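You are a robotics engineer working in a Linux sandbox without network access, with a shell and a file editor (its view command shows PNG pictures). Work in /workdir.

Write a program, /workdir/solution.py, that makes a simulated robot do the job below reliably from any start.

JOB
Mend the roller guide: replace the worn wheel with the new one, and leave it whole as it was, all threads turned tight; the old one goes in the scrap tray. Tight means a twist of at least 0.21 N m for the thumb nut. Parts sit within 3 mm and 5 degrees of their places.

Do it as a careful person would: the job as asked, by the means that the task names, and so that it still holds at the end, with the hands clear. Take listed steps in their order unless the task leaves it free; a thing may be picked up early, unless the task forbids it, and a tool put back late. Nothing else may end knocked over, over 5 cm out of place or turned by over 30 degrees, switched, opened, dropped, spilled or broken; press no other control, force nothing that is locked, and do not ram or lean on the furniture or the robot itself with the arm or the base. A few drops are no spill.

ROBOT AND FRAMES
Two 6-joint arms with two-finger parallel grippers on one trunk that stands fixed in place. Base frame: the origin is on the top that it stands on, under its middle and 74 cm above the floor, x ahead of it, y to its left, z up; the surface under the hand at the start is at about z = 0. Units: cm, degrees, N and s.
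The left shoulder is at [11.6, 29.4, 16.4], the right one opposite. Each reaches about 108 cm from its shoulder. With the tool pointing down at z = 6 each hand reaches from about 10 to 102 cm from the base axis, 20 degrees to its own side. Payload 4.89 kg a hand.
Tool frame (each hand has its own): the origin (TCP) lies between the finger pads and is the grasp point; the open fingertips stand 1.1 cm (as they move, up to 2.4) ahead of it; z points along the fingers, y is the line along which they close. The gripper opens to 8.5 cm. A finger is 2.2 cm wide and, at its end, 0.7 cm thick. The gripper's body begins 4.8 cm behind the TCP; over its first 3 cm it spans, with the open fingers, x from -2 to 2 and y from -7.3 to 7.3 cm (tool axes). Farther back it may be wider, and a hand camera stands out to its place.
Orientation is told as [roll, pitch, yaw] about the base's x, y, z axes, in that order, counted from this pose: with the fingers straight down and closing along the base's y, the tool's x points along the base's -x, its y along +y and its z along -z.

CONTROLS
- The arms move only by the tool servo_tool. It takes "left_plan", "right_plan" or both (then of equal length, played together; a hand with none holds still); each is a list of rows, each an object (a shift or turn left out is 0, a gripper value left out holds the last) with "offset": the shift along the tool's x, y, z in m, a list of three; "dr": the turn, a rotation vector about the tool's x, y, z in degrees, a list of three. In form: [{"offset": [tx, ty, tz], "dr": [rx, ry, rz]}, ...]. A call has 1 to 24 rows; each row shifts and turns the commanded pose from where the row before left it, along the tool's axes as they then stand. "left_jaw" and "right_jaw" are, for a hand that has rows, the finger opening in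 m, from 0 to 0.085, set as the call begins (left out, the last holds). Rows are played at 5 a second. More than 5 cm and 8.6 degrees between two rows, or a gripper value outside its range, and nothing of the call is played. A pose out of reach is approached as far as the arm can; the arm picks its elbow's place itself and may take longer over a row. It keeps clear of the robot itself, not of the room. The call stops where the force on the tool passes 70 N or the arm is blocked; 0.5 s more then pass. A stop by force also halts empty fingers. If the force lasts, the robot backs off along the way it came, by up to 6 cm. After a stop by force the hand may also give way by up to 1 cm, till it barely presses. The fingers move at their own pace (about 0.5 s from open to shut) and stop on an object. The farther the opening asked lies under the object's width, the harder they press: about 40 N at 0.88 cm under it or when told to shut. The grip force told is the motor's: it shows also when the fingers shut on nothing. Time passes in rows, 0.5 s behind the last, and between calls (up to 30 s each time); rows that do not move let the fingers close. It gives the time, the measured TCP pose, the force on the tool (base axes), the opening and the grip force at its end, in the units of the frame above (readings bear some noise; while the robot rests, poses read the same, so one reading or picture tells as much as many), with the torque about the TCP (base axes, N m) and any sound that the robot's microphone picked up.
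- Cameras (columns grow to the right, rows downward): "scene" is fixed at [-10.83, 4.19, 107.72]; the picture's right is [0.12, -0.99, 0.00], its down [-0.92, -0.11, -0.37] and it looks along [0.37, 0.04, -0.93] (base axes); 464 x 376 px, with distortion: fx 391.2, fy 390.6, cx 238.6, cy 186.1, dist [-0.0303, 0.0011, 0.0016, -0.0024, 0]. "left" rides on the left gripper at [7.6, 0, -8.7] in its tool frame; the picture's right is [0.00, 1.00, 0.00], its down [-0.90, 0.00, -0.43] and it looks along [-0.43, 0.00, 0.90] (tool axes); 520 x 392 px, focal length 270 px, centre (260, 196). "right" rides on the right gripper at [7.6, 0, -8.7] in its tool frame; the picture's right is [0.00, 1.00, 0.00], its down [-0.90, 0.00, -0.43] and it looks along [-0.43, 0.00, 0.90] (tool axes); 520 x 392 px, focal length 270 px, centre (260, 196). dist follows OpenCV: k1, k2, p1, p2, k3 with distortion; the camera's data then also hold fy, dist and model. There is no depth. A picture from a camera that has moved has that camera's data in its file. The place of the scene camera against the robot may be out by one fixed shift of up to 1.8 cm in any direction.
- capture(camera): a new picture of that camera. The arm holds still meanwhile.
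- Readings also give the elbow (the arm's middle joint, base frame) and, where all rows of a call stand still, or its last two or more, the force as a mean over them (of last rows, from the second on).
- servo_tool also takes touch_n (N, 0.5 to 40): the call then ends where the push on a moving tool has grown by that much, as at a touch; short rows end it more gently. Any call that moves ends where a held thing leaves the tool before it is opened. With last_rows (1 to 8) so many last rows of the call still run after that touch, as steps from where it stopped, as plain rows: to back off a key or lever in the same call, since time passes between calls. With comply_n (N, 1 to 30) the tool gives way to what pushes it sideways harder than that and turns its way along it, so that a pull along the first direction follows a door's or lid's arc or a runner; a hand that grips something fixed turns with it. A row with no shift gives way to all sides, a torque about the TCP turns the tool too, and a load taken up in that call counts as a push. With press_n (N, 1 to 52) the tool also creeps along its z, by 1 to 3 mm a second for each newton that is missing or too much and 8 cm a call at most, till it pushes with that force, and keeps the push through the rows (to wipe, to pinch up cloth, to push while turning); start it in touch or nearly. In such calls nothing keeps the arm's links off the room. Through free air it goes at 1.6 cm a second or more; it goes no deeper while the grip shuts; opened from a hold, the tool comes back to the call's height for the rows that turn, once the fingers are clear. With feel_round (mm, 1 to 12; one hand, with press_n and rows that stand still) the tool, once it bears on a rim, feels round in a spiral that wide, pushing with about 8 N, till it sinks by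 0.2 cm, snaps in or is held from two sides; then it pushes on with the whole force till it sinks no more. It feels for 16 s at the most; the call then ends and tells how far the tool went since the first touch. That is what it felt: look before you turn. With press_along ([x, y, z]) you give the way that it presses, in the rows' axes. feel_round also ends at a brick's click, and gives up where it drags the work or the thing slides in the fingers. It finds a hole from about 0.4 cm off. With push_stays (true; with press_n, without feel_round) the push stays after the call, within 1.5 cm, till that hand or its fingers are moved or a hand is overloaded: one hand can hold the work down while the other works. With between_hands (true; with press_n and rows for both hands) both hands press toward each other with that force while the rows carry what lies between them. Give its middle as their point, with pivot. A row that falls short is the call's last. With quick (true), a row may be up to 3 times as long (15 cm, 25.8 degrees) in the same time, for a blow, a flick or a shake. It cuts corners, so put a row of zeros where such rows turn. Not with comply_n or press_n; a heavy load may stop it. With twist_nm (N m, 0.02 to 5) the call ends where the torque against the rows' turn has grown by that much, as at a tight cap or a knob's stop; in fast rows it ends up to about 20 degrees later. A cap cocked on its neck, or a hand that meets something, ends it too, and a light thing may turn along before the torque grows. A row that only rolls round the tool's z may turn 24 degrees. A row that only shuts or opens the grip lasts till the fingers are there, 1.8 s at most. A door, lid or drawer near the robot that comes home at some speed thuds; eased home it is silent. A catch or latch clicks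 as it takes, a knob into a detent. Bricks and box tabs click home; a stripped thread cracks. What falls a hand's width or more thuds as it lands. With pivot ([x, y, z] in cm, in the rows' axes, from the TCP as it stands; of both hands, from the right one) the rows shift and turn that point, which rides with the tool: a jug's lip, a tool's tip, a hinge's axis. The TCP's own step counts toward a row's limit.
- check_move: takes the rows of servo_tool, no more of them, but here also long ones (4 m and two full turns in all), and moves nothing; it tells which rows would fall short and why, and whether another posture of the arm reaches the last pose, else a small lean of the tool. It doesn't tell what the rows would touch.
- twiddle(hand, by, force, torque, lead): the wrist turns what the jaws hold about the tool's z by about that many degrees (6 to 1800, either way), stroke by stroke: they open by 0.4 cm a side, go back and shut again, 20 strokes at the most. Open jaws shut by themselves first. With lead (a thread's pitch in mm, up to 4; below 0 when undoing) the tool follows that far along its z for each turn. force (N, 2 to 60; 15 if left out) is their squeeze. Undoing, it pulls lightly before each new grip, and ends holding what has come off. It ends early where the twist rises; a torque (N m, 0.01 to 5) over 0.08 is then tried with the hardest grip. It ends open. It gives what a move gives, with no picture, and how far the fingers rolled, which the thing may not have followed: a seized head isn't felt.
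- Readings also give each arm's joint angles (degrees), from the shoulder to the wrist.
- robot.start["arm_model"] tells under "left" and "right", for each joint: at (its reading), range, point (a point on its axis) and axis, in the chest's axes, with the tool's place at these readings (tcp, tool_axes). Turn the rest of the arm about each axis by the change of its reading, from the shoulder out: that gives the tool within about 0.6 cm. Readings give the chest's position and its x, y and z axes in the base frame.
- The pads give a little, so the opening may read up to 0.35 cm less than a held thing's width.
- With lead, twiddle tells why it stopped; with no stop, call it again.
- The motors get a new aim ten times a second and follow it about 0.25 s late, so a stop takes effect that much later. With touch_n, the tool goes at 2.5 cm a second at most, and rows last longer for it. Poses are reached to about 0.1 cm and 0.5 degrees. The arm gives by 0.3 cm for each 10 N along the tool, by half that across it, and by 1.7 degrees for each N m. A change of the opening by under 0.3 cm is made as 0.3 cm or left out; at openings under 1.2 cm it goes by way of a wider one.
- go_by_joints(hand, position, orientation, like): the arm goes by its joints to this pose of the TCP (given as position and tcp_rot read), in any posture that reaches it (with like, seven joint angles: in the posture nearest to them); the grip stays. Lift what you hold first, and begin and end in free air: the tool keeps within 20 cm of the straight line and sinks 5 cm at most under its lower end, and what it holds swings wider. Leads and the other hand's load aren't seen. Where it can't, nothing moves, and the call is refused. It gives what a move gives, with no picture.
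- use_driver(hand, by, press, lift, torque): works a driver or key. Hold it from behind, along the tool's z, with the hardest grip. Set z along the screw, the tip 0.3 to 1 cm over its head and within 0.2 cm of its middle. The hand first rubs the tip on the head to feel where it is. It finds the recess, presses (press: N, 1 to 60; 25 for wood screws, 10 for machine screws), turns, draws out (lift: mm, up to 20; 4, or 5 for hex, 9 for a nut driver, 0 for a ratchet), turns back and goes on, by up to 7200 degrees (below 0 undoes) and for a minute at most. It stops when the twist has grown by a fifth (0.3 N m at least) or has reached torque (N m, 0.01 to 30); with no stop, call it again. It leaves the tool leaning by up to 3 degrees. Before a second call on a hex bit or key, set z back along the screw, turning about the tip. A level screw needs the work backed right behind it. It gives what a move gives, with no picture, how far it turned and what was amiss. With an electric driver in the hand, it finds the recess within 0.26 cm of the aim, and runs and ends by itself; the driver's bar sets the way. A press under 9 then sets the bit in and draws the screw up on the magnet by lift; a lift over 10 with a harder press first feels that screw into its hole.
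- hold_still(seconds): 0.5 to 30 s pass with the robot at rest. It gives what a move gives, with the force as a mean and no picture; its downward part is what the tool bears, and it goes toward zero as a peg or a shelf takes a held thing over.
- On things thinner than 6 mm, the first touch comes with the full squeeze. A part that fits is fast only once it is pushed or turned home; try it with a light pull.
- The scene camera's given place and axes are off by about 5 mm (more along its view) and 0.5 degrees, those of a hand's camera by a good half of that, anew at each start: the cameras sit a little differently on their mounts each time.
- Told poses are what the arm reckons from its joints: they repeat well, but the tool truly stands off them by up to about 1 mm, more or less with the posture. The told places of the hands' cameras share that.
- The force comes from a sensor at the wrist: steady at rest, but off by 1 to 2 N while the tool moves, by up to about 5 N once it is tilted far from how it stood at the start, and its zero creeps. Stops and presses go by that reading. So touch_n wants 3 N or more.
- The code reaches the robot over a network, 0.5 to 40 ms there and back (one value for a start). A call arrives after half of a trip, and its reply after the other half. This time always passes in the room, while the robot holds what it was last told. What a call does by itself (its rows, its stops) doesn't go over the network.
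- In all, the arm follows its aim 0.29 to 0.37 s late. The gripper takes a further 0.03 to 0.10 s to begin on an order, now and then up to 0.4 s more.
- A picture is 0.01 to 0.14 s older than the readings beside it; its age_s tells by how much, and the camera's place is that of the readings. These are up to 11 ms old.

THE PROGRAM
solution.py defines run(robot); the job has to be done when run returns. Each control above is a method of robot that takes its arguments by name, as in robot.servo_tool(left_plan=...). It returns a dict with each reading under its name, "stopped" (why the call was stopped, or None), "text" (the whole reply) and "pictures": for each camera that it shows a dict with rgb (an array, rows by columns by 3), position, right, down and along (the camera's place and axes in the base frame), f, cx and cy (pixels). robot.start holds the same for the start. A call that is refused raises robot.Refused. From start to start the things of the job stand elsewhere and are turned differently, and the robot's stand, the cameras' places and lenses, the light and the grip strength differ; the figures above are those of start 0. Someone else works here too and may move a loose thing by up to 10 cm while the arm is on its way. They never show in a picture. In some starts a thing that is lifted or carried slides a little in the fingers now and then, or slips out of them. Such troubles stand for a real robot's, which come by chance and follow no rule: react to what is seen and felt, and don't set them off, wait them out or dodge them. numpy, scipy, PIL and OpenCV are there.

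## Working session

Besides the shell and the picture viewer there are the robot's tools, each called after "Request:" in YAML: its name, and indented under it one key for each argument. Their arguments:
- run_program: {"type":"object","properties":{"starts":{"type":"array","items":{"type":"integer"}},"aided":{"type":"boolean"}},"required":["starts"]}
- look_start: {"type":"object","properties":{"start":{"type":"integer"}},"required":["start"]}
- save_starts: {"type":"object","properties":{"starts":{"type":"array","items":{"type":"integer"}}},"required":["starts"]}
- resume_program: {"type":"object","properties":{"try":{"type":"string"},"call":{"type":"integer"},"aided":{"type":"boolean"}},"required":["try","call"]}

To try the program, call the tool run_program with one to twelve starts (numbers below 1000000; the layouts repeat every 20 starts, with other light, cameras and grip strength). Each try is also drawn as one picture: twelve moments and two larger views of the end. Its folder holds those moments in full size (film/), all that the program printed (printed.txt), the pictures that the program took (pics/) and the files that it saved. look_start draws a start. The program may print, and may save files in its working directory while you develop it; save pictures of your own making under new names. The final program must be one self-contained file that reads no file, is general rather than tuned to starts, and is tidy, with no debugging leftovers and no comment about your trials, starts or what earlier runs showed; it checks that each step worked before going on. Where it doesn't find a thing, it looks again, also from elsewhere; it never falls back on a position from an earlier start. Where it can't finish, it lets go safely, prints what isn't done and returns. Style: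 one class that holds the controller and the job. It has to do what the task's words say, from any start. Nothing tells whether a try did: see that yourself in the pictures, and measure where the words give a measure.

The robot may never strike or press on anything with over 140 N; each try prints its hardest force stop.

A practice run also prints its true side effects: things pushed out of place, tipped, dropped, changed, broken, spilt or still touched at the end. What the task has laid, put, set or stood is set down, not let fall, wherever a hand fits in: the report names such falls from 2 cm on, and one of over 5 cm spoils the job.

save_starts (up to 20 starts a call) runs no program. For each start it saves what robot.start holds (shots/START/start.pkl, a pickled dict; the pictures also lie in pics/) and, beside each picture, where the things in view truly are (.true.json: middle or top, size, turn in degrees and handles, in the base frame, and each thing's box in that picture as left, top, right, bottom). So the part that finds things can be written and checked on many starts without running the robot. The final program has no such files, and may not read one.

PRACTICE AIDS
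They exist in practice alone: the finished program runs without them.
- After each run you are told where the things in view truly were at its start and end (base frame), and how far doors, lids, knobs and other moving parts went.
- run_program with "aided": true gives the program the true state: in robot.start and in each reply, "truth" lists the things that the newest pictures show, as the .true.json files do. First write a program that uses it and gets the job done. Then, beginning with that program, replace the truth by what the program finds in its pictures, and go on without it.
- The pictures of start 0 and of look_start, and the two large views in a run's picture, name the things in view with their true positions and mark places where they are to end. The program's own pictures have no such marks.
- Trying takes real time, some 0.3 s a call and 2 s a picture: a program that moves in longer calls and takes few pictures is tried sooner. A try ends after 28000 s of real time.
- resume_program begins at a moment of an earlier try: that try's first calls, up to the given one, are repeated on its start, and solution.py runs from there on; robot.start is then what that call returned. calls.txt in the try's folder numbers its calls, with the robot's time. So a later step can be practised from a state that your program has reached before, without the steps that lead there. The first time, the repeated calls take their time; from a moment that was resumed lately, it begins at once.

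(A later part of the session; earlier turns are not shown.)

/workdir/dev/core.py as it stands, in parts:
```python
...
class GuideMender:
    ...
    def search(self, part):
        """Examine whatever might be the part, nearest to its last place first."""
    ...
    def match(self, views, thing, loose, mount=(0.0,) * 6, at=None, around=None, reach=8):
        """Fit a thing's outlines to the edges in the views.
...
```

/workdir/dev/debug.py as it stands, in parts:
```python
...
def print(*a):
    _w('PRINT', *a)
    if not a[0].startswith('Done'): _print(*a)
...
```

```bash
cd /workdir; sed -n 820,1200p dev/core.py
```

```text
    # ------------------------------------------------------------------ pictures

    def look(self):
        view = self.digest(self.robot.capture(camera=self.hand)['pictures'][self.hand])
        table = cv2.morphologyEx(view.colours['table'], cv2.MORPH_OPEN, np.ones((7, 7), np.uint8))
        self.bare |= self.sample(table, self.project(view, self.map_cells())) > 0.7
        return view

    def digest(self, picture):
        """A picture with its camera, and soft masks of colours as judged against the green table."""
        rgb = np.asarray(picture['rgb'], np.float32)
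        soft = cv2.GaussianBlur(rgb, (0, 0), 0.9) + 6
        red, blue = np.log(soft[..., 0] / soft[..., 1]), np.log(soft[..., 2] / soft[..., 1])
        green = (red + blue < -0.22) & (np.abs(red - blue) < 0.4) & (soft[..., 1] > 45)
        table = np.median(soft[green], axis=0) if green.sum() > 500 else np.float32([102, 120, 96])
        red, blue = red - np.log(table[0] / table[1]), blue - np.log(table[2] / table[1])
        light = (soft / table * np.float32([0.85, 1.0, 0.8])).max(axis=2)

        def ramp(values, none, full):
            return np.clip((values - none) / (full - none), 0, 1)

        tint = np.abs(red - blue)
        warm = ramp(red - blue, 0.3, 0.5) * ramp(red, 0.25, 0.4)
        crimson = ramp(blue + 0.4 * red, 0.2, 0.32) * ramp(red, 0.5, 0.7)
        colours = {
            'table': ramp(red + blue, 0.24, 0.14) * ramp(tint, 0.19, 0.13)
            * ramp(light, 0.25, 0.35) * ramp(light, 1.9, 1.6),
            'pale': ramp(red + blue, 0.16, 0.28) * ramp(tint, 0.36, 0.24) * ramp(light, 0.3, 0.45),
            'blue': ramp(blue - red, 0.25, 0.42) * ramp(blue, 0.3, 0.42),
            'red': warm * crimson,
            'orange': warm * (1 - crimson) * ramp(light, 0.6, 0.8),
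            'brown': ramp(red - blue, 0.2, 0.35) * (1 - crimson) * ramp(light, 1.0, 0.8),
        }
        colours['black'] = (1 - colours['table']) * ramp(tint, 0.4, 0.25) * ramp(light, 1.1, 0.85)
        colours['assembly'] = np.minimum(sum(colours[name] for name in ('pale', 'blue', 'orange', 'brown')),
                                         1 - cv2.dilate(colours['red'], np.ones((9, 9), np.uint8)))
        view = SimpleNamespace(
            rgb=cv2.GaussianBlur(rgb, (0, 0), 0.7), colours=colours, focal=picture['f'],
            centre=np.array([picture['cx'], picture['cy']]),
            told=(np.array(picture['position']), np.array([picture[k] for k in ('right', 'down', 'along')])))
        view.eye, view.axes = self.camera(view, self.mount[self.hand])
        return view

    def camera(self, view, mount):
        eye, axes = view.told
        return eye + mount[:3] @ axes, self.rotation(mount[3:]).T @ axes

    def project(self, view, points, mount=None):
        eye, axes = (view.eye, view.axes) if mount is None else self.camera(view, mount)
        seen = (points - eye) @ axes.T
        return view.centre + view.focal * seen[..., :2] / np.maximum(seen[..., 2:], 0.01)

    @staticmethod
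    def colour(view, name):
        return 1 - view.colours[name[4:]] if name.startswith('not ') else view.colours[name]

    @staticmethod
    def sample(image, pixels):
        pixels = np.clip(pixels, -10, 2000).astype(np.float32)
        return cv2.remap(image.astype(np.float32), pixels[..., 0], pixels[..., 1], cv2.INTER_LINEAR)

    def outlines(self, thing, eye, around):
        """A thing's edges seen from eye, in its own axes: points, normals, colours within and without."""
        def solid(points, normals, depth):
            near = np.sum((eye - points) * normals, axis=1) > 0
            return points - depth * near[:, None] * UP, normals

        def knob(shift):
            points, normals = self.circle(1.545, 2.32)
            return (*solid(points + shift, normals, 1.18), 'blue', around or 'not blue')

        if thing.kind == 'guide':
            lines = [(*self.rectangle(31.0, 6.36, 1.35), 'pale', 'table')]
            if not self.mount[self.hand].any():
                around = None
                lines += [(*self.rectangle(30.1, 2.85, BAR_SEAT + 1.25), 'pale', 'not pale')]
                lines += [knob([along, 0.0, NUT_SEAT]) for along in STUDS]
            return lines
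        if thing.kind == 'tray':
            return [(*solid(*self.rectangle(*thing.size), thing.size[2]), 'red', 'not red')]
        if thing.kind == 'nut':
            return [knob(0.0)]
        if thing.kind == 'bar':
            rim, normals = self.circle(0.55, 1.2, 12)
            holes = np.vstack([rim + [along, 0.0, 0.0] for along in PINS])
            return [(*self.rectangle(30.1, 2.85, 1.25), 'pale', around or 'not pale'),
                    (holes, -np.tile(normals, (3, 1)), 'pale', 'anything')]
        around = around or 'not ' + thing.colour
        if thing.kind == 'spacer':
            return [(*solid(*self.circle(1.1, 1.8), 1.8), 'black', around)]
        lines = [(*solid(*self.circle(2.555, 2.1), 1.75), thing.colour, around)]
        if thing.kind == 'wheel':
            lines.append((*self.circle(1.5, 2.23), 'not orange', 'orange'))
        return lines

    def edges(self, view, mount, points, across, inner, outer, reach):
        """Search across an outline for the step from one colour to the other, to a part of a pixel."""
        pixels = self.project(view, points, mount)
        along = self.project(view, points + 0.01 * across, mount) - pixels
        normals = along[:, ::-1] * [-1, 1] / (np.linalg.norm(along, axis=1, keepdims=True) + 1e-9)
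        steps = np.arange(-reach - 3, reach + 3.1, 0.5)
        lines = pixels[:, None] + steps[:, None] * normals[:, None]
        slope = 2 * np.linalg.norm(np.gradient(self.sample(view.rgb, lines), axis=1), axis=2)
        suits = self.sample(self.colour(view, inner), lines)[:, :-12]
        if outer != 'anything':
            suits = suits * self.sample(self.colour(view, outer), lines)[:, 12:]
        each, best = np.arange(len(points)), np.argmax(suits * np.sqrt(slope[:, 6:-6]), axis=1)
        peak = slope[each[:, None], best[:, None] + np.arange(3, 10)]
        peak = (peak - peak.min(axis=1, keepdims=True)) ** 2 + 1e-6
        distance = steps[best + 6] + peak @ np.arange(-1.5, 1.6, 0.5) / peak.sum(axis=1)
        shown = np.all((lines > 1) & (lines < np.array(view.rgb.shape[1::-1]) - 2), axis=(1, 2))
        good = shown & (suits[each, best] > 0.4) & (slope[each, best + 6] > 3)
        return (pixels + distance[:, None] * normals)[good], normals[good], points[good]

    def match(self, views, thing, loose, mount=(0.0,) * 6, at=None, around=None, reach=8):
        """Fit a thing's outlines to the edges in the views.

        loose and mount tell how far its pose (shift and turn in its own axes) and the camera's seat
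        may be expected to differ. The score is the share of the outlines that lies on edges.
        """
        point, axes = at or (thing.point, thing.axes)
        spread = np.array([*loose, *mount], float)
        free = np.diag(spread)[spread > 0]
        guess = np.zeros(len(free))

        def posed(guess):
            change = guess @ free
            return point + axes @ change[:3], axes @ self.rotation(change[3:6]), self.mount[self.hand] + change[6:]

        def misses(guess):
            origin, frame, seat = posed(guess)
            return np.concatenate([np.sum((self.project(view, origin + local @ frame.T, seat) - pixels) * normals, 1)
                                   for view, pixels, normals, local in pairs])

        for reach in (reach, reach / 2, 3, 2):
            origin, frame, seat = posed(guess)
            pairs, total = [], 0
            for view in views:
                for local, normals, inner, outer in self.outlines(thing, (view.eye - origin) @ frame, around):
                    pixels, across, points = self.edges(view, seat, origin + local @ frame.T,
                                                        np.cross(UP, normals) @ frame.T, inner, outer, reach)
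                    pairs.append((view, pixels, across, (points - origin) @ frame))
                    total += len(local)
            miss = misses(guess)
            slopes = np.stack([misses(guess + 1e-3 * unit) - miss for unit in np.eye(len(free))], axis=1) / 1e-3
            step = np.zeros(len(free))
            for width in (reach, reach / 2, reach / 4, reach / 4, reach / 4):
                weighted = slopes.T / (1 + ((miss + slopes @ step) / width) ** 2)
                step = -np.linalg.solve(weighted @ slopes + np.eye(len(free)), weighted @ miss + guess)
            guess = guess + step
        origin, frame, seat = posed(guess)
        return SimpleNamespace(point=origin, axes=frame, mount=seat, score=np.sum(np.abs(misses(guess)) < 1.0) / total)

    # ------------------------------------------------------------------ moving

    def play(self, rows, jaw=None, **options):
        """Play rows with the working hand; True if a touch or twist that was asked for ended them."""
        if jaw is not None:
            options[f'{self.hand}_jaw'] = jaw / 100
        for first in range(0, len(rows), 24):
            self.state = self.robot.servo_tool(**{f'{self.hand}_plan': rows[first:first + 24]}, **options)
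            if self.held and self.width() < self.held.size[1] - 0.45:
                part, self.held = self.held, None
                part.point = self.tool()[0] * [1, 1, 0]
                part.mounted = self.over_pin(part, part.point, 2.0)
                part.lost = not part.mounted
                raise self.Mishap('it slipped out of the fingers')
            if self.state['stopped']:
                if options.keys() & {'touch_n', 'twist_nm', 'feel_round'}:
                    return True
                self.knocks += 1
                raise (self.Mishap if self.knocks < 3 else RuntimeError)(f'the arm stopped ({self.state["stopped"]})')
        return False

    def set_jaw(self, opening):
        self.play([STILL], opening)

    def row(self, offset, turn=(0.0, 0.0, 0.0)):
        return {'offset': [float(v) / 100 for v in offset], 'dr': [float(v) for v in turn]}

    def rows_through(self, poses):
        rows = []
        for (point, axes), (next_point, next_axes) in zip([self.tool()] + poses, poses):
            rows.append(self.row(axes.T @ (next_point - point),
                                 Rotation.from_matrix(axes.T @ next_axes).as_rotvec(degrees=True)))
        return rows

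    def roll(self, angle, step, pitch=0.0):
        """Rows that roll the tool, clockwise seen from above, following a thread of that pitch."""
        count = int(np.ceil(abs(angle) / step))
        return [self.row(UP * pitch * angle / count / 360, UP * angle / count) for _ in range(count)]

    def shift(self, legs, step, **options):
        """Shift the hand along straight legs, given in base axes, by rows of at most that length."""
        rows, axes = [], self.tool()[1]
        for leg, step in zip(legs, np.broadcast_to(step, len(legs))):
            count = int(np.ceil(np.linalg.norm(leg) / step))
            rows += [self.row(axes.T @ leg / count) for _ in range(count)]
        return self.play(rows, **options)

    def lower(self, height, touch, gently=()):
        """Go down to that height until a touch, slowly near the heights where one is expected."""
        top = self.tool()[0][2]
        cuts = np.unique(np.clip([height, top] + [z + d for z in gently for d in (-0.5, 0.7)], height, top))[::-1]
        steps = [0.15 if any(-0.5 < (a + b) / 2 - z < 0.7 for z in gently) else 0.5 for a, b in zip(cuts, cuts[1:])]
        return self.shift([drop * UP for drop in np.diff(cuts)], steps, touch_n=touch)

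    def rise(self, height=HOVER):
        if height > self.tool()[0][2] + 0.3:
            self.shift([(height - self.tool()[0][2]) * UP], 2.5)

    def lean(self, pitch):
        """Pitch the hand about the line along which it closes; the camera's side goes up."""
        axes = self.turned(self.yaw()) @ self.rotation([0.0, pitch, 0.0]) @ DOWN
        if axes[:, 2] @ self.tool()[1][:, 2] < np.cos(np.radians(3.0)):
            self.settle(self.tool()[0], axes)

    def settle(self, point, axes):
        """Go straight to a pose nearby and correct what the arm falls short of."""
        for share in (1.0, 0.7, 0.7, 0.7, 0.7):
            now, frame = self.tool()
            turn = Rotation.from_matrix(frame.T @ axes).as_rotvec(degrees=True)
            if np.linalg.norm((point - now) * [1, 1, 0.5]) < 0.05 and np.linalg.norm(turn) < 0.35:
                return
            count = int(np.ceil(max(np.linalg.norm(point - now) / 2.0, np.linalg.norm(turn) / 8.0)))
            self.play(self.rows_through([(now + (point - now) * t, frame @ self.rotation(turn * t))
                                         for t in share * np.arange(1, count + 1) / count]) + [STILL] * 2)
        if np.linalg.norm(point - self.tool()[0]) > 0.3:
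            raise self.Mishap('the hand does not get to its place')

    def route(self, point, yaw, step, turn):
        """Legs (points and yaws) of a way round the arm's base; a part is carried as low as is safe."""
        start, base = self.tool()[0], self.arm(self.hand)[0]
        ends = np.array([[np.linalg.norm(p[:2] - base), np.arctan2(*(p[:2] - base)[::-1]), p[2], a]
                         for p, a in ((start, self.yaw()), (point, yaw))])
        length = np.linalg.norm((ends[1] - ends[0]) * [1.0, ends[:, 0].max(), 0.0, 0.3])
        radius, angle, floor, yaws = np.linspace(*ends, int(length / 1.2) + 2).T
        radius = np.minimum(radius, (max(start[0], point[0], AHEAD) - base[0]) / np.maximum(np.cos(angle), 0.01))
        flat = np.c_[base + radius[:, None] * np.c_[np.cos(angle), np.sin(angle)], 0 * radius]
        shape = self.body(self.held, self.width())
        margin = min(1.5, self.gaps(self.placed(shape, [start, point], ends[:, 3]))[1].min() - 0.6)
        needed, sweep = np.zeros(len(flat)), self.placed(shape, flat, yaws)
        for z in np.arange(4.0, TALL + 7.0, 1.5):
            near, tall = self.gaps(sweep + z * UP)
            needed[(near < 1.0) | (tall < margin)] = z + 1.5
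        needed[[0, -1]] = np.maximum(needed[[0, -1]], ends[:, 2])
        way = np.linspace(0.0, length, len(flat))
        slopes = needed - 1.3 * np.maximum(np.abs(way - way[:, None]) - 2.0, 0.0)
        heights = np.maximum(slopes.max(axis=1), min(floor.min(), self.held.hold + 4.0) if self.held else floor)
        path = np.c_[flat[:, :2], heights, yaws]
        legs = []
        for leg in (np.array([[*start, yaws[0]], path[0]]), path, np.array([path[-1], [*point, yaw]])):
            moves = np.diff(leg, axis=0)
            effort = np.r_[0.0, np.cumsum(np.maximum(np.linalg.norm(moves[:, :3], axis=1) / step,
                                                     np.abs(moves[:, 3]) / turn))]
            if effort[-1] > 0.01:
                marks = np.linspace(0.0, effort[-1], int(effort[-1]) + 2)[1:]
                poses = np.array([np.interp(marks, effort, values) for values in leg.T]).T
                legs.append((poses[:, :3], poses[:, 3]))
        return legs

    def go(self, point, yaw, opening=None):
        """Travel to a point with the fingers down. The yaw counts on through whole turns."""
        point = np.array(point, float)
        if opening is not None and abs(opening - self.width()) < 0.3:
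            opening = None
        for points, yaws in self.route(point, yaw, 4.4, 7.8):
            self.play(self.rows_through(list(zip(points, self.turned(yaws) @ DOWN))), opening)
            opening = None
        self.play([STILL], opening)
        if np.linalg.norm(self.tool()[0] - point) > 1.5:
            raise self.Mishap('the hand does not get to its place')

    def can_reach(self, point, yaw):
        legs = self.route(point + 7.0 * UP, yaw, 25.0, 60.0) + [([point], [yaw])]
        poses = [(p, self.turned(a) @ DOWN) for points, yaws in legs for p, a in zip(points, yaws)]
        return 'every row is in reach' in self.robot.check_move(**{f'{self.hand}_plan': self.rows_through(poses)})['text']

    def use(self, hand):
        """Make that hand the working one; the other swings back out of its way."""
        if hand != self.hand:
            side = 1.0 if self.hand == 'left' else -1.0
            self.go([*(self.arm(self.hand)[0] + [-15.5, 37.0 * side]), 62.0], 100.0 * side)
            self.hand = hand

    # ------------------------------------------------------------------ readings and geometry

    def tool(self):
        angles = self.state[f'{self.hand}_tcp_rot']
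        return (np.array(self.state[f'{self.hand}_position'], float),
                Rotation.from_euler('xyz', angles, degrees=True).as_matrix() @ DOWN)

    def yaw(self):
        joints = self.state[f'{self.hand}_joint angles']
        rolled = (joints[0] - joints[6]) * (1 if self.hand == 'right' else -1)
        return self.nearest(self.yaw_of(self.tool()[1] @ DOWN), 360, rolled)

    def width(self):
        return self.state[f'{self.hand}_gripper_width']

    def force(self):
        if f'{self.hand}_mean force' not in self.state:
            self.play([STILL] * 2)
        return np.array(self.state[f'{self.hand}_mean force'], float)

    def twist(self):
        """The torque against tightening."""
        return self.state[f'{self.hand}_wrist_torque'][2]

    def held_pose(self):
        (tcp, axes), (offset, lie) = self.tool(), self.held.grasp
        return tcp + axes @ offset, axes @ lie

    def arm(self, hand):
        """Where an arm stands, and how far its tool lies to the left of the arm's plane."""
        model = self.robot.start['arm_model'][hand]
        base = np.array(model['point'][0])
        return base[:2] + self.robot.start['chest position'][:2], (model['tcp'] - base) @ model['axis'][1]

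    def in_reach(self, hand, points, margin=0.0):
        radius = np.linalg.norm(points[..., :2] - self.arm(hand)[0], axis=-1)
        return (radius > REACH[0] + margin) & (radius < REACH[1] - margin)

    def heading(self, point, hand=None):
        """The yaw at which the wrist is in the middle of its roll, with the hand at that point."""
        base, aside = self.arm(hand or self.hand)
        x, y = (point[..., :2] - base).T
        return np.degrees(np.arctan2(y, x) - np.arcsin(np.clip(aside / np.hypot(x, y), -1, 1)))

    def within_roll(self, yaw, point):
        middle = self.heading(point)
        return np.clip(self.nearest(yaw, 360, middle), middle - 170, middle + 170)

    def on_guide(self, along, height, aside=0.0):
        return self.guide.point + self.guide.axes @ [along, aside, height]

    @staticmethod
    def thing(kind, name, seat=None):
        """seat: its place along the guide and the height of its underside there."""
        size, colour, hold, opening = KINDS[kind]
        return SimpleNamespace(kind=kind, name=name, size=np.array(size), colour=colour, hold=hold, opening=opening,
                               enough={'guide': 0.3, 'tray': 0.15}.get(kind, 0.45), seat=seat, mounted=seat is not None,
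                               lost=seat is None, point=None, axes=None, spot=None, grasp=None, seen=None)

    @staticmethod
    def circle(radius, height, count=48):
        angles = np.arange(count) * 2 * np.pi / count
        normals = np.c_[np.cos(angles), np.sin(angles), np.zeros(count)]
        return radius * normals + height * UP, normals

    def drum(self, radius, bottom, top):
        return np.vstack([self.circle(radius, height, 24)[0] for height in (bottom, top)])

    @staticmethod
    def rectangle(length, width, height):
        points, normals = [], []
        for normal, out, span in (((1, 0, 0), length, width), ((0, 1, 0), width, length),
                                  ((-1, 0, 0), length, width), ((0, -1, 0), width, length)):
            steps = np.linspace(0.4 - span / 2, span / 2 - 0.4, int(8 + 1.5 * span))[:, None]
            points.append(np.multiply(normal, out / 2) + steps * np.cross(UP, normal) + height * UP)
            normals.append(np.tile(normal, (len(steps), 1)))
        return np.vstack(points), np.vstack(normals)

    @staticmethod
    def rotation(vector):
        return Rotation.from_rotvec(vector, degrees=True).as_matrix()

    def turned(self, yaw):
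        return self.rotation(np.multiply.outer(yaw, UP))

    @staticmethod
    def yaw_of(axes):
        return np.degrees(np.arctan2(axes[1, 0], axes[0, 0]))

    @staticmethod
    def nearest(angle, period, to):
        return angle + period * np.round((to - angle) / period)


def run(robot):
    GuideMender(robot).run()
```

```bash
cd /workdir; cat dev/exp_rec.py dev/debug.py dev/mk.sh dev/lg.py dev/ed.py; ls runs; ls runs/013*
```

```text
def run(robot):
    import zlib
    rng = np.random.default_rng(zlib.crc32(robot.start['text'].encode()))
    p = _Proxy(robot); p.m = m = GuideMender(p)
    def drop(part):
        side = rng.choice([-1, 1]) if m.tall is None else -1
        side = 1 if m.guide.axes[0, 1] < 0 else -1
        if rng.random() < 0.35 and m.on_map(m.tall, m.on_guide(part.seat[0], 0, -10 * side)) > 5: side = -side
        aside = side * (rng.uniform(2.0, 4.5) if part.kind in ('bar', 'wheel', 'worn wheel') else rng.uniform(1.2, 3.5))
        q = m.on_guide(part.seat[0] + rng.uniform(-1, 1), m.entry(part) + part.hold + 1.0 + (part.kind != 'nut') * 1.5, aside)
        yaw = m.nearest(m.yaw_of(m.guide.axes) + (0 if part.kind == 'bar' else rng.uniform(-80, 80)), 180, m.heading(q))
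        m.go([*q[:2], HOVER + 1], yaw); m.settle(q, m.turned(yaw) @ DOWN)
        m.held = None; m.set_jaw(part.opening); m.rise()
        part.point, part.lost, part.mounted = m.tool()[0] * [1, 1, 0], True, False
        _w('DROP', part.name, round(aside, 1))
    def once(part):
        m.fetch(part, 'right'); drop(part)
    try:
        worn, above = m.prepare()
        for part in m.nuts + [m.bar] + above + [worn]:
            try:
                for i in range(2):
                    m.persist(once, part)
                    m.persist(m.recover, part)
                    _w('RECOVERED', part.name, 'mounted' if part.mounted else (part.point, _near(m, part, part.point)), m.state['time_s'])
                    if part.mounted: break
                m.persist(m.set_aside, part)
            except RuntimeError as e:
                _w('FAILED', part.name, e); m.back_off()
                if part.mounted: m.things.remove(part)
    except Exception:
        _w(_tb.format_exc()); _print(_tb.format_exc()[-400:])


# ---- development wrapper
import traceback as _tb, pickle as _pk
_T = []
_L = open('log.txt', 'w')
np.set_printoptions(precision=2, suppress=True, linewidth=200)
def _w(*a):
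    _L.write(' '.join(str(x) for x in a) + '\n'); _L.flush()
class _Proxy:
    def __init__(s, r):
        s._r = r; s.start = r.start; s.Refused = r.Refused; s.n = 0; s.m = None
    def __getattr__(s, name):
        f = getattr(s._r, name)
        def g(**k):
            s.n += 1
            try:
                st = f(**k)
            except s.Refused as e:
                _w('  #', s.n, name, 'REFUSED', e); raise
            h = s.m.hand
            if name == 'check_move':
                _w('  #', s.n, 'check', st['text'][:200].replace('\n', ' | ')); return st
            if name == 'capture':
                _w('  #', s.n, 'capture')
                for t in st.get('truth', []):
                    hd = s.m.held
                    if hd and 'centre' in t and np.linalg.norm(np.array(t['centre']) - s.m.tool()[0]) < 4.0:
                        p, R = s.m.tool()
                        _w('     TRUE held', t['name'], R.T @ (np.array(t['centre']) - p), 'tilt', t.get('tilt'), 'yaw', t['yaw'])
                _T.append((s.n, s.m.tool(), s.m.held and s.m.held.name, st.get('truth'), dict(s.m.mount), st['pictures'][h]['position']))
                _pk.dump(_T, open('truth.pkl', 'wb'))
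                s.truth = st.get('truth', [])
                return st
            o = {a: b for a, b in k.items() if not a.endswith('_plan')}
            n = len(k.get(h + '_plan', []))
            known = ('time_s', 'left', 'right', 'chest')
            extra = [l[:160] for l in st['text'].split('\n') if l and not l.startswith(known) and 'as much as was asked' not in l]
            _w('  #', s.n, st['time_s'], h[0], n, o or '', st[h + '_position'], st[h + '_tcp_rot'], 'F', st.get(h + '_mean force') or st[h + '_contact_force'],
               'T', st[h + '_wrist_torque'], 'w', st[h + '_gripper_width'], st[h + '_gripper_force'], 'STOP' if st['stopped'] else '', extra or '')
            return st
        return g
def _nm(a):
    return getattr(a, 'name', None) or ('view' if isinstance(a, SimpleNamespace) else a)
def _wrap(name, res):
    f = getattr(GuideMender, name)
    def g(self, *a, **k):
        if not res: _w(name, *[_nm(x) for x in a], k or '')
        r = f(self, *a, **k)
        if res: _w('   >', name, *res(self, a, r))
        return r
    setattr(GuideMender, name, g)
for _n in 'set_aside scrap fit final_check back_off withdraw pick_up slide_off close_in park put_in_tray set_down present slide_on unscrew screw_on start_thread tighten locate_guide calibrate set_upright drag_clear'.split():
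    _wrap(_n, None)
_wrap('sight', lambda m, a, r: (a[1].name, r, a[1].point, None if a[1].axes is None else round(m.yaw_of(a[1].axes), 2)))
_wrap('match', lambda m, a, r: (a[1].name, r.point, Rotation.from_matrix(r.axes).as_euler('xyz', degrees=True), round(r.score, 2)) + ((r.mount,) if len(a[0]) > 1 else ()))
_wrap('see_in_hand', lambda m, a, r: (None if r is None else (r[0], Rotation.from_matrix(r[1] @ DOWN).as_rotvec(degrees=True)), 'grasp', m.held.grasp[0]))
_wrap('choose_spot', lambda m, a, r: (a[0].name, a[0].spot))
_NAMES = {'nut': 'thumb nut', 'bar': 'tie bar', 'wheel': 'wheel', 'worn wheel': 'worn wheel', 'spacer': 'black spacer'}
def _near(m, part, p):
    T = [t for t in getattr(m.robot, 'truth', []) if t['name'] == _NAMES[part.kind] and np.linalg.norm((np.array(t['centre']) - p)[:2]) < 4]
    return [(t['centre'], t['tilt'], t['yaw']) for t in T]
_wrap('examine', lambda m, a, r: (a[0].name, a[1], r and (r.middle, r.tilt, r.way, len(r.views)), 'TRUE', _near(m, a[0], a[1])))
_wrap('resting_pose', lambda m, a, r: (r,))
_E = []
_ex = GuideMender.examine
def _examine(self, part, point):
    n = len(_T); r = _ex(self, part, point)
    _E.append((part.kind, point, [t[5] for t in _T[n:]], self.hand, dict(self.mount), _near(self, part, point),
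               [t for t in self.things if t is not part]))
    _pk.dump(_E, open('exam.pkl', 'wb'))
    return r
GuideMender.examine = _examine
_wrap('has_room', lambda m, a, r: (r,))
_wrap('tread_shades', lambda m, a, r: (r.ravel(),))
for _n in 'sits_right holds_fast grasp_yaw twist ease'.split():
    _wrap(_n, lambda m, a, r: (r,))
_print = print
def print(*a):
    _w('PRINT', *a)
    if not a[0].startswith('Done'): _print(*a)
def run(robot):
    p = _Proxy(robot); p.m = m = GuideMender(p)
    try:
        m.run()
    except Exception:
        _w(_tb.format_exc()); _print(_tb.format_exc()[-700:])
#!/bin/bash
cd /workdir; cat dev/core.py dev/debug.py > solution.py; python -m py_compile solution.py && echo ok; rm -rf __pycache__
#!/usr/bin/env python3
"""lg.py run [from_pattern [n]] : compact log"""
import sys,re,glob
d=sorted(glob.glob('/workdir/runs/*'+sys.argv[1]))[-1]
L=open(d+'/log.txt').read().split('\n')
def c(l): return re.sub(r"np\.float64|right_|'|\s+(?=\s)|0{6,}\d|9{6,}\d",'',l).replace(', ',',')[:230]
if len(sys.argv)==2:
    print('\n'.join(c(l) for l in L if not l.startswith('  #') and '> match' not in l and not re.match(r'locate_guide|close_in|set_down|   > (ease False|holds_fast True|sight roller guide True|spot_is_free True)',l) or 'STOP [' in l or 'heard' in l))
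else:
    a=sys.argv[2]; n=int(sys.argv[3]) if len(sys.argv)>3 else 30; k=int(sys.argv[4]) if len(sys.argv)>4 else 0
    i=[j for j,l in enumerate(L) if re.search(a,l)][k]
    print('\n'.join(c(l) for l in (L[i:i+n] if n>0 else L[max(0,i+n):i+2])))
class Ed:
    def __init__(s,p='/workdir/dev/core.py'): s.p=p; s.s=open(p).read()
    def rep(s,a,b,n=1):
        assert s.s.count(a)==n,(s.s.count(a),a)
        s.s=s.s.replace(a,b)
    def between(s,start,end,new):
        i=s.s.index(start); j=s.s.index(end,i); s.s=s.s[:i]+new+s.s[j:]
    def save(s): open(s.p,'w').write(s.s); compile(s.s,s.p,'exec')
002_start1
003_start1
004_start0
004_start14
004_start15
004_start19
005_start7
006_start7
007_start7
008_start0
008_start10
008_start12
008_start13
008_start16
008_start18
008_start2
008_start3
008_start5
008_start6
008_start8
008_start9
009_start7
010_start0
010_start1
010_start7
011_start12
011_start13
011_start14
011_start17
011_start19
011_start2
011_start3
011_start4
011_start5
011_start6
011_start8
011_start9
012_start0
012_start1
012_start10
012_start11
012_start13
012_start15
012_start16
012_start18
012_start3
012_start5
012_start6
012_start8
013_start0
013_start12
013_start13
013_start14
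013_start17
013_start2
013_start4
013_start5
013_start7
013_start9
runs/013_start0:
calls.txt
exam.pkl
film
film.png
log.txt
pics
printed.txt
solution.py
truth.pkl

runs/013_start12:
calls.txt
exam.pkl
film
film.png
log.txt
pics
printed.txt
solution.py
truth.pkl

runs/013_start13:
calls.txt
exam.pkl
film
film.png
log.txt
pics
printed.txt
solution.py
truth.pkl

runs/013_start14:
calls.txt
exam.pkl
film
film.png
log.txt
pics
printed.txt
solution.py
truth.pkl

runs/013_start17:
calls.txt
exam.pkl
film
film.png
log.txt
pics
printed.txt
solution.py
truth.pkl

runs/013_start2:
calls.txt
exam.pkl
film
film.png
log.txt
pics
printed.txt
solution.py
truth.pkl

runs/013_start4:
calls.txt
exam.pkl
film
film.png
log.txt
pics
printed.txt
solution.py
truth.pkl

runs/013_start5:
calls.txt
exam.pkl
film
film.png
log.txt
pics
printed.txt
solution.py
truth.pkl

runs/013_start7:
calls.txt
exam.pkl
film
film.png
log.txt
pics
printed.txt
solution.py
truth.pkl

runs/013_start9:
calls.txt
exam.pkl
film
film.png
log.txt
pics
printed.txt
solution.py
truth.pkl
```

```bash
cd /workdir; cat > dev/lr.py <<'E'
import sys,re,glob
d=sorted(glob.glob('/workdir/runs/*'+sys.argv[1]))[-1]
L=open(d+'/log.txt').read().split('\n')
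def c(l): return re.sub(r"np\.float64|np\.int64|array|right_|'|\s+(?=\s)|0{6,}\d|9{6,}\d",'',l).replace(', ',',')[:200]
n=0
for l in L:
    m=re.match(r'  # (\d+)',l)
    if m: n=m.group(1)
    if re.search(r'^DROP|> examine|^RECOVERED|^FAILED|^PRINT|^set_upright|^drag_clear|has_room False|REFUSED',l):
        print(n,c(l) if not l.startswith('set_up') and not l.startswith('drag') else l[:12])
E
python dev/lr.py 013_start0 | head -70
```

```text
95 DROP thumb nut 1 -3.0
118  > examine thumb nut 1 [37.43 7. 0. ] (([37.81,7.62,0.08]),180,0,4) TRUE [([37.7,7.6,1.2],180,65.0)]
118 set_upright 
166  > examine thumb nut 1 [ 41.58 -23.38 0. ] (([ 41.3 ,-23.51,1.9 ]),90,190,4) TRUE [([41.9,-23.4,1.5],90,98.0)]
166 set_upright 
203  > examine thumb nut 1 [ 41.97 -23.05 0. ] (([ 41.8 ,-23.24,1.85]),0,0,4) TRUE [([41.9,-23.3,1.2],0,177.0)]
203 RECOVERED thumb nut 1 (([ 41.77,-23.25,0. ]),[([41.9,-23.3,1.2],0,177.0)]) 326.1
221 DROP thumb nut 1 2.5
240  > examine thumb nut 1 [17.87 -0.58 0. ] (([17.65,-0.12,0.38]),180,0,4) TRUE [([17.8,-0.1,1.2],180,-112.0)]
240 set_upright 
282  > examine thumb nut 1 [ 41.75 -23.43 0. ] (([ 41.49,-23.56,1.91]),90,190,4) TRUE [([42.1,-23.5,1.5],90,-81.0)]
282 set_upright 
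326  > examine thumb nut 1 [ 42.09 -23.02 0. ] (([ 42. ,-23.2 ,1.79]),0,0,4) TRUE [([42.0,-23.2,1.2],0,-26.0)]
326 RECOVERED thumb nut 1 (([ 42.03,-23.22,0. ]),[([42.0,-23.2,1.2],0,-26.0)]) 505.4
391 DROP thumb nut 2 1.9
410  > examine thumb nut 2 [ 8.16 17.18 0. ] (([ 8.54,17.19,1.91]),90,200,4) TRUE [([9.1,17.4,1.5],90,-68.0)]
410 set_upright 
419 PRINT With the thumb nut 2: the fingers did not get it.
446  > examine thumb nut 2 [ 8.49 17.29 0. ] (([ 8.55,17.19,1.94]),90,200,4) TRUE [([9.1,17.4,1.5],90,-68.0)]
446 set_upright 
455 PRINT With the thumb nut 2: the fingers did not get it.
478  > examine thumb nut 2 [ 8.65 17.28 0. ] (([ 8.56,17.17,1.93]),90,200,4) TRUE [([9.1,17.4,1.5],90,-68.0)]
478 set_upright 
487 PRINT With the thumb nut 2: the fingers did not get it.
514  > examine thumb nut 2 [ 8.56 17.34 0. ] (([ 8.56,17.16,1.99]),90,200,4) TRUE [([9.1,17.4,1.5],90,-68.0)]
514 set_upright 
523 PRINT With the thumb nut 2: the fingers did not get it.
549  > examine thumb nut 2 [ 8.58 17.31 0. ] (([ 8.54,17.16,1.95]),90,200,4) TRUE [([9.1,17.4,1.5],90,-68.0)]
549 set_upright 
558 PRINT With the thumb nut 2: the fingers did not get it.
585  > examine thumb nut 2 [ 8.52 17.3 0. ] (([ 8.55,17.16,1.96]),90,200,4) TRUE [([9.1,17.4,1.5],90,-68.0)]
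585 set_upright 
594 PRINT With the thumb nut 2: the fingers did not get it.
618  > examine thumb nut 2 [ 8.56 17.33 0. ] (([ 8.54,17.17,1.97]),90,200,4) TRUE [([9.1,17.4,1.5],90,-68.0)]
618 set_upright 
627 PRINT With the thumb nut 2: the fingers did not get it.
633 FAILED thumb nut 2 too many mishaps with the thumb nut 2
653 DROP tie bar 2.2
672  > examine tie bar [18.66 10.8 0. ] (([18.91,10.71,1. ]),0,177.9064712524414,3) TRUE [([18.8,10.6,0.6],180,-92.0)]
672  > has_room False
672 drag_clear t
695  > examine tie bar [13.89 11.26 0. ] (([14.14,11.08,1. ]),0,176.4375762939453,3) TRUE [([14.0,10.9,0.6],180,-94.0)]
695 RECOVERED tie bar (([13.94,10.84,0. ]),[([14.0,10.9,0.6],180,-94.0)]) 1013.0
717 DROP tie bar 3.0
736  > examine tie bar [16.56 11.16 0. ] (([16.83,10.97,1. ]),0,173.65147399902344,3) TRUE [([16.7,11.0,0.6],180,-96.0)]
736  > has_room False
736 drag_clear t
770  > examine tie bar [-9.24 36.37 0. ] None TRUE []
793  > examine tie bar [ -8.97 -27.32 0. ] None TRUE []
819  > examine tie bar [11.31 12.16 0. ] (([11.16,11.37,1. ]),0,173.89425659179688,3) TRUE [([11.9,11.5,0.6],180,-96.0)]
819 RECOVERED tie bar (([11.85,11.52,0. ]),[([11.9,11.5,0.6],180,-96.0)]) 1215.8
842 DROP upper wheel 2.4
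861  > examine upper wheel [18.33 10.25 0. ] (([18.43,10.03,1.79]),0,0,4) TRUE [([18.6,10.0,1.1],180,10.0)]
861 RECOVERED upper wheel (([18.55,10. ,0. ]),[([18.6,10.0,1.1],180,10.0)]) 1274.2
882 DROP upper wheel 2.6
902  > examine upper wheel [15.43 4.78 0. ] (([15.58,4.63,1.71]),0,0,4) TRUE [([15.7,4.6,1.1],0,-158.0)]
902 RECOVERED upper wheel (([15.56,4.58,0. ]),[([15.7,4.6,1.1],0,-158.0)]) 1323.6
923 DROP spacer 3.0
942  > examine spacer [22.3 9.34 0. ] (([22.08,9.44,1.55]),90,270,3) TRUE [([22.2,9.3,1.1],90,-94.0)]
942 set_upright 
953 PRINT With the spacer: the fingers did not get it.
975  > examine spacer [22.2 9.4 0. ] (([22.04,9.45,1.52]),90,270,3) TRUE [([22.2,9.3,1.1],90,-94.0)]
975 set_upright 
983 PRINT With the spacer: the fingers did not get it.
1005  > examine spacer [22.28 9.33 0. ] (([22.24,9.29,1.26]),90,0,2) TRUE [([22.2,9.3,1.1],90,-94.0)]
1005 set_upright 
1049  > examine spacer [ 30.47 -20.18 0. ] (([ 30.38,-20.26,1.13]),0,0,4) TRUE [([30.4,-20.3,0.9],0,-82.0)]
1049 RECOVERED spacer (([ 30.42,-20.24,0. ]),[([30.4,-20.3,0.9],0,-82.0)]) 1538.4
1067 DROP spacer 2.2
1086  > examine spacer [26.47 11.97 0. ] None TRUE []
```

```bash
cd /workdir; python dev/lg.py 013_start0 '# 410 ' 14; python dev/lg.py 013_start0 '# 942 ' 16;  for s in 2 4 5 7; do echo == $s; python dev/lr.py 013_start$s | cut -c1-150 | awk '!s[$2 $3 $4 $5 $6 $7 $8 $9 $10]++' | head -36; done
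```

```text
 # 410 capture
 > resting_pose (90,20,(0.05025564087339122))
 > examine thumb nut 2 [ 8.16 17.18 0. ] (array([ 8.54,17.19,1.91]),90,200,4) TRUE [([9.1,17.4,1.5],90,-68.0)]
set_upright thumb nut 2 view 
 # 411 651.0 r 11 {jaw: 0.046} [8.0,17.0,12.96] [0.4,0.0,19.7] F [-0.9,-0.5,-0.2] T [0.05,-0.11,0.0] w 4.62 0.2 
 # 412 651.8 r 1 [8.0,17.0,12.95] [0.4,0.0,19.6] F [-0.87,-0.42,-0.04] T [0.04,-0.1,0.0] w 4.62 0.1 
 # 413 653.1 r 5 [8.0,16.96,12.98] [0.1,-15.8,20.1] F [0.7,-0.4,-1.1] T [0.04,0.06,0.03] w 4.62 0.0 
 # 414 654.0 r 3 [8.0,16.95,12.96] [0.0,-15.8,20.1] F [0.7,-0.3,-1.2] T [0.02,0.06,0.01] w 4.62 0.1 
 # 415 654.8 r 3 [8.0,16.95,12.97] [0.0,-15.8,20.1] F [0.7,-0.4,-1.3] T [0.06,0.06,0.02] w 4.62 0.0 
 # 416 655.7 r 3 [8.0,16.95,12.97] [0.0,-15.8,20.1] F [0.6,-0.3,-1.4] T [0.04,0.04,0.02] w 4.62 0.0 
 # 417 656.5 r 3 [8.0,16.95,12.97] [0.0,-15.8,20.1] F [0.8,-0.2,-1.2] T [0.03,0.07,0.01] w 4.62 0.0 
 # 418 657.6 r 20 {touch_n: 6} [7.99,16.93,12.58] [0.0,-15.8,20.1] F [1.6,-0.5,-1.1] T [0.05,0.18,0.04] w 4.62 0.0 
 # 419 658.7 r 1 {jaw: (0.024)} [7.99,16.93,12.58] [0.0,-15.8,20.1] F [1.45,-0.5,-0.92] T [0.02,0.18,0.03] w 2.44 0.1 
PRINT With the thumb nut 2: the fingers did not get it.
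 # 942 capture
 > resting_pose (90,270,(0.13030840671754465))
 > examine spacer [22.3 9.34 0. ] (array([22.08,9.44,1.55]),90,270,3) TRUE [([22.2,9.3,1.1],90,-94.0)]
set_upright spacer view 
 # 943 1383.9 r 22 {jaw: 0.04} [22.05,8.87,16.02] [-0.4,0.2,90.2] F [-0.5,-0.6,-0.3] T [0.06,-0.05,0.04] w 4.0 0.1 
 # 944 1384.8 r 1 [22.03,8.84,12.91] [0.2,0.0,89.7] F [-0.2,-1.5,0.1] T [0.19,-0.02,0.03] w 4.0 0.0 
 # 945 1385.6 r 1 [22.05,8.85,12.93] [0.1,-0.1,89.8] F [-0.28,-1.5,0.29] T [0.21,0.0,0.03] w 4.0 0.0 
 # 946 1387.3 r 5 [22.12,8.9,13.06] [0.0,-22.0,89.8] F [1.03,-0.78,1.13] T [0.05,0.19,0.08] w 4.0 0.1 
 # 947 1388.5 r 3 [22.12,8.9,13.06] [0.0,-22.0,89.8] F [1.11,-0.92,0.87] T [0.02,0.17,0.07] w 4.0 0.0 
 # 948 1389.8 r 3 [22.03,8.9,12.97] [0.0,-22.0,90.3] F [0.29,-0.65,0.97] T [0.0,0.1,0.03] w 4.0 0.0 
 # 949 1391.1 r 3 [22.03,8.9,12.97] [0.0,-22.0,90.3] F [0.28,-0.62,1.01] T [0.01,0.09,0.03] w 4.0 0.0 
 # 950 1392.3 r 3 [22.13,8.82,13.0] [0.0,-22.0,89.8] F [0.19,-0.87,0.41] T [0.08,0.05,0.02] w 4.0 0.0 
 # 951 1396.1 r 21 {touch_n: 6} [22.1,8.79,6.53] [-0.1,-22.0,89.9] F [-0.1,-1.3,1.6] T [0.11,0.09,0.03] w 4.0 0.0 STOP 
 # 952 1396.9 r 1 [22.11,8.79,6.75] [0.0,-22.0,89.8] F [0.3,-1.1,-0.5] T [0.14,0.08,0.01] w 4.0 0.1 
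 # 953 1398.0 r 1 {jaw: (0.015)} [22.11,8.79,6.75] [0.0,-22.0,89.8] F [0.46,-0.74,-0.41] T [0.1,0.1,0.02] w 1.48 0.1 
PRINT With the spacer: the fingers did not get it.
== 2
98 DROP thumb nut 1 2.8
118  > examine thumb nut 1 [19.49 -8.81 0. ] (([19.5 ,-8.9 ,1.69]),53,200,4) TRUE [([19.9,-8.7,1.3],53,-78.0)]
118 set_upright 
143  > examine thumb nut 1 [ 10.52 -15.04 0. ] (([ 10.61,-15.01,1.77]),0,0,2) TRUE [([10.7,-15.0,1.2],0,-51.0)]
143 RECOVERED thumb nut 1 (([ 10.71,-15. ,0. ]),[([10.7,-15.0,1.2],0,-51.0)]) 251.9
157 DROP thumb nut 1 3.1
176  > examine thumb nut 1 [ 24.76 -12.4 0. ] (([ 24.83,-12.44,1.81]),90,160,4) TRUE [([25.5,-12.5,1.5],90,74.0)]
213  > examine thumb nut 1 [ 10.5 -13.38 0. ] (([ 10.59,-13.43,1.72]),0,0,3) TRUE [([10.7,-13.3,1.2],0,178.0)]
213 RECOVERED thumb nut 1 (([ 10.57,-13.47,0. ]),[([10.7,-13.3,1.2],0,178.0)]) 357.0
272 DROP thumb nut 2 3.4
291  > examine thumb nut 2 [20.47 17.8 0. ] (([20.57,17.7 ,1.75]),53,180,4) TRUE [([21.0,17.8,1.3],53,-109.0)]
297 FAILED thumb nut 2 there is no free place for the thumb nut 2
322 DROP tie bar -4.2
341  > examine tie bar [39.22 5.45 0. ] (([39.02,5.34,1. ]),0,177.53953552246094,4) TRUE [([39.3,5.4,0.6],180,-92.0)]
341  > has_room False
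341 drag_clear t
366  > examine tie bar [44.03 5.36 0. ] (([43.9 ,5.23,1. ]),0,177.61225128173828,4) TRUE [([44.1,5.3,0.6],180,-92.0)]
366 RECOVERED tie bar (([44.05,5.22,0. ]),[([44.1,5.3,0.6],180,-92.0)]) 620.4
382 DROP tie bar 2.0
401  > examine tie bar [22.31 5.11 0. ] (([22.55,5. ,1. ]),0,184.17575645446777,4) TRUE [([22.6,5.1,0.6],0,-86.0)]
424  > examine tie bar [26.45 5.57 0. ] (([26.4 ,5.45,1. ]),0,178.6857147216797,3) TRUE [([26.8,5.5,0.6],0,-90.0)]
447  > examine tie bar [21.84 5.69 0. ] (([22.05,5.62,1. ]),0,180.205522403121,3) TRUE [([22.0,5.7,0.6],0,-90.0)]
470  > examine tie bar [26.46 5.81 0. ] (([26.48,5.89,1. ]),0,180.03594471886754,3) TRUE [([26.8,5.8,0.6],0,-90.0)]
493  > examine tie bar [21.92 5.87 0. ] (([22.06,5.78,1. ]),0,182.56224417686462,3) TRUE [([22.0,5.9,0.6],0,-87.0)]
516  > examine tie bar [26.46 6.09 0. ] (([26.5 ,6.23,1. ]),0,179.94876861572266,3) TRUE [([26.8,6.1,0.6],0,-90.0)]
539  > examine tie bar [22. 6.21 0. ] (([22.14,6.11,1. ]),0,181.22677898406982,3) TRUE [([22.1,6.2,0.6],0,-89.0)]
562  > examine tie bar [26.47 6.36 0. ] (([26.4 ,6.31,1. ]),0,177.80613708496094,3) TRUE [([26.8,6.4,0.6],0,-90.0)]
569 FAILED tie bar the tie bar cannot be stood upright
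589 DROP upper wheel -2.2
608  > examine upper wheel [40.49 2.1 0. ] (([40.37,2.11,1.59]),0,0,4) TRUE [([40.5,2.2,1.1],180,-127.0)]
608 RECOVERED upper wheel (([40.35,2.11,0. ]),[([40.5,2.2,1.1],180,-127.0)]) 1014.7
623 DROP upper wheel -4.4
641  > examine upper wheel [45.41 6.17 0. ] (([45.34,6.13,1.46]),0,0,4) TRUE [([45.4,6.3,1.1],0,30.0)]
641 RECOVERED upper wheel (([45.3 ,6.14,0. ]),[([45.4,6.3,1.1],0,30.0)]) 1062.5
658 DROP spacer 1.6
677  > examine spacer [30.18 6.37 0. ] None TRUE [([29.6,4.5,5.0],0,-60.0)]
== 4
92 DROP thumb nut 1 2.6
126 RECOVERED thumb nut 1 mounted 220.7
136 PRINT With the thumb nut 1: the fingers did not get it.
410 FAILED thumb nut 1 too many mishaps with the thumb nut 1
471 DROP thumb nut 2 -3.3
490  > examine thumb nut 2 [35.66 16.59 0. ] (([35.75,17.1 ,0.2 ]),180,0,4) TRUE [([35.7,17.1,1.2],180,20.0)]
490 set_upright 
534  > examine thumb nut 2 [34.33 10.51 0. ] (([34.19,10.37,1.89]),90,230,4) TRUE [([34.6,10.8,1.5],90,-43.0)]
572  > examine thumb nut 2 [34.43 10.06 0. ] (([34.4 ,9.99,1.67]),53,230,4) TRUE [([34.6,10.3,1.3],53,-19.0)]
608  > examine thumb nut 2 [34.67 10.55 0. ] (([34.64,10.45,1.84]),0,0,4) TRUE [([34.6,10.5,1.2],0,-8.0)]
608 RECOVERED thumb nut 2 (([34.67,10.49,0. ]),[([34.6,10.5,1.2],0,-8.0)]) 994.9
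631 DROP thumb nut 2 1.3
650  > examine thumb nut 2 [24.04 22.33 0. ] None TRUE []
666  > examine thumb nut 2 [20.52 16.42 0. ] None TRUE []
681  > examine thumb nut 2 [29.86 18.78 0. ] None TRUE []
697  > examine thumb nut 2 [26.4 12.93 0. ] None TRUE []
715  > examine thumb nut 2 [22.62 20.82 0. ] None TRUE []
734  > examine thumb nut 2 [25.58 17.78 0. ] None TRUE [([25.2,17.6,10.6],0,-47.0)]
750  > examine thumb nut 2 [20.97 27.72 0. ] None TRUE []
753 RECOVERED thumb nut 2 mounted 1208.3
760 PRINT With the thumb nut 2: the fingers met something.
782  # 782 servo_tool REFUSED row 1 steps farther than a row can; nothing moved
== 5
90 DROP thumb nut 1 1.2
109  > examine thumb nut 1 [19.41 -7.22 0. ] (([19.32,-7.2 ,1.76]),90,190,4) TRUE [([19.8,-7.1,1.5],90,102.0)]
109 set_upright 
116 PRINT With the thumb nut 1: the fingers did not get it.
138  > examine thumb nut 1 [19.42 -7.21 0. ] (([19.28,-7.19,1.8 ]),90,190,4) TRUE [([19.8,-7.1,1.5],90,102.0)]
183 FAILED thumb nut 1 there is no free place for the thumb nut 1
253 DROP thumb nut 2 2.3
272  > examine thumb nut 2 [15.76 12.18 0. ] (([15.76,12.24,2.11]),90,210,4) TRUE [([16.2,12.5,1.5],90,-59.0)]
286 FAILED thumb nut 2 there is no free place for the thumb nut 2
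317 DROP tie bar 2.5
336  > examine tie bar [14.76 9.7 0. ] (([14.83,9.59,1. ]),0,184.81033754348755,4) TRUE [([14.7,9.6,0.6],180,-85.0)]
336  > has_room False
336 drag_clear t
361  > examine tie bar [9.96 9.5 0. ] (([9.94,9.46,1. ]),0,186.59283304214478,2) TRUE [([9.9,9.4,0.6],180,-84.0)]
361 RECOVERED tie bar (([9.98,9.43,0. ]),[([9.9,9.4,0.6],180,-84.0)]) 569.3
408  > examine tie bar [-8.21 37.49 0. ] None TRUE []
413 PRINT With the tie bar: the hand does not get to its place.
444  > examine tie bar [-7.75 37.9 0. ] None TRUE []
480  > examine tie bar [-7.67 36.97 0. ] None TRUE []
501  > examine tie bar [ -7.63 -23.6 0. ] None TRUE []
514 RECOVERED tie bar mounted 805.5
526 PRINT With the tie bar: the fingers did not get it.
557  > examine tie bar [-7.67 36.99 0. ] None TRUE []
592  > examine tie bar [-7.72 37.43 0. ] None TRUE []
627  > examine tie bar [-7.57 37.41 0. ] None TRUE []
663  > examine tie bar [-7.84 37.34 0. ] None TRUE []
698  > examine tie bar [-7.53 37.58 0. ] None TRUE []
734  > examine tie bar [-8.18 37.25 0. ] None TRUE []
740 FAILED tie bar too many mishaps with the tie bar
765 DROP upper wheel 3.2
784  > examine upper wheel [14. 13.54 0. ] (([14.04,13.34,1.83]),0,0,4) TRUE [([14.1,13.4,1.1],180,152.0)]
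794 FAILED upper wheel there is no free place for the upper wheel
== 7
93 DROP thumb nut 1 3.0
112  > examine thumb nut 1 [24.51 -6.84 0. ] (([24.51,-7.06,1.79]),53,180,4) TRUE [([24.9,-7.0,1.3],53,13.0)]
112 set_upright 
118 PRINT With the thumb nut 1: it slipped out of the fingers.
139  > examine thumb nut 1 [19.4 -2.84 0. ] (([19.21,-2. ,0.18]),180,0,4) TRUE [([19.4,-2.0,1.2],180,130.0)]
169  > examine thumb nut 1 [ 10.56 -15.53 0. ] (([ 10.56,-15.58,1.67]),90,230,2) TRUE [([11.1,-15.0,1.5],90,142.0)]
174 PRINT With the thumb nut 1: the fingers did not get it.
195  > examine thumb nut 1 [ 10.52 -15.58 0. ] (([ 10.57,-15.55,1.73]),90,230,2) TRUE [([11.1,-15.0,1.5],90,142.0)]
217  > examine thumb nut 1 [ 10.54 -15.57 0. ] (([ 10.56,-15.58,1.66]),90,230,2) TRUE [([11.1,-15.0,1.5],90,142.0)]
239  > examine thumb nut 1 [ 10.5 -15.58 0. ] (([ 10.55,-15.59,1.54]),90,230,2) TRUE [([11.1,-15.0,1.5],90,142.0)]
262  > examine thumb nut 1 [ 10.54 -15.61 0. ] (([ 10.59,-15.55,1.72]),90,230,2) TRUE [([11.1,-15.0,1.5],90,142.0)]
284  > examine thumb nut 1 [ 10.51 -15.58 0. ] (([ 10.57,-15.58,1.67]),90,230,2) TRUE [([11.1,-15.0,1.5],90,142.0)]
300 FAILED thumb nut 1 too many mishaps with the thumb nut 1
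359 DROP thumb nut 2 -1.8
379  > examine thumb nut 2 [38.14 18.44 0. ] (([38.34,19.07,0.39]),180,0,4) TRUE [([38.2,19.1,1.2],180,-93.0)]
387 FAILED thumb nut 2 there is no free place for the thumb nut 2
```

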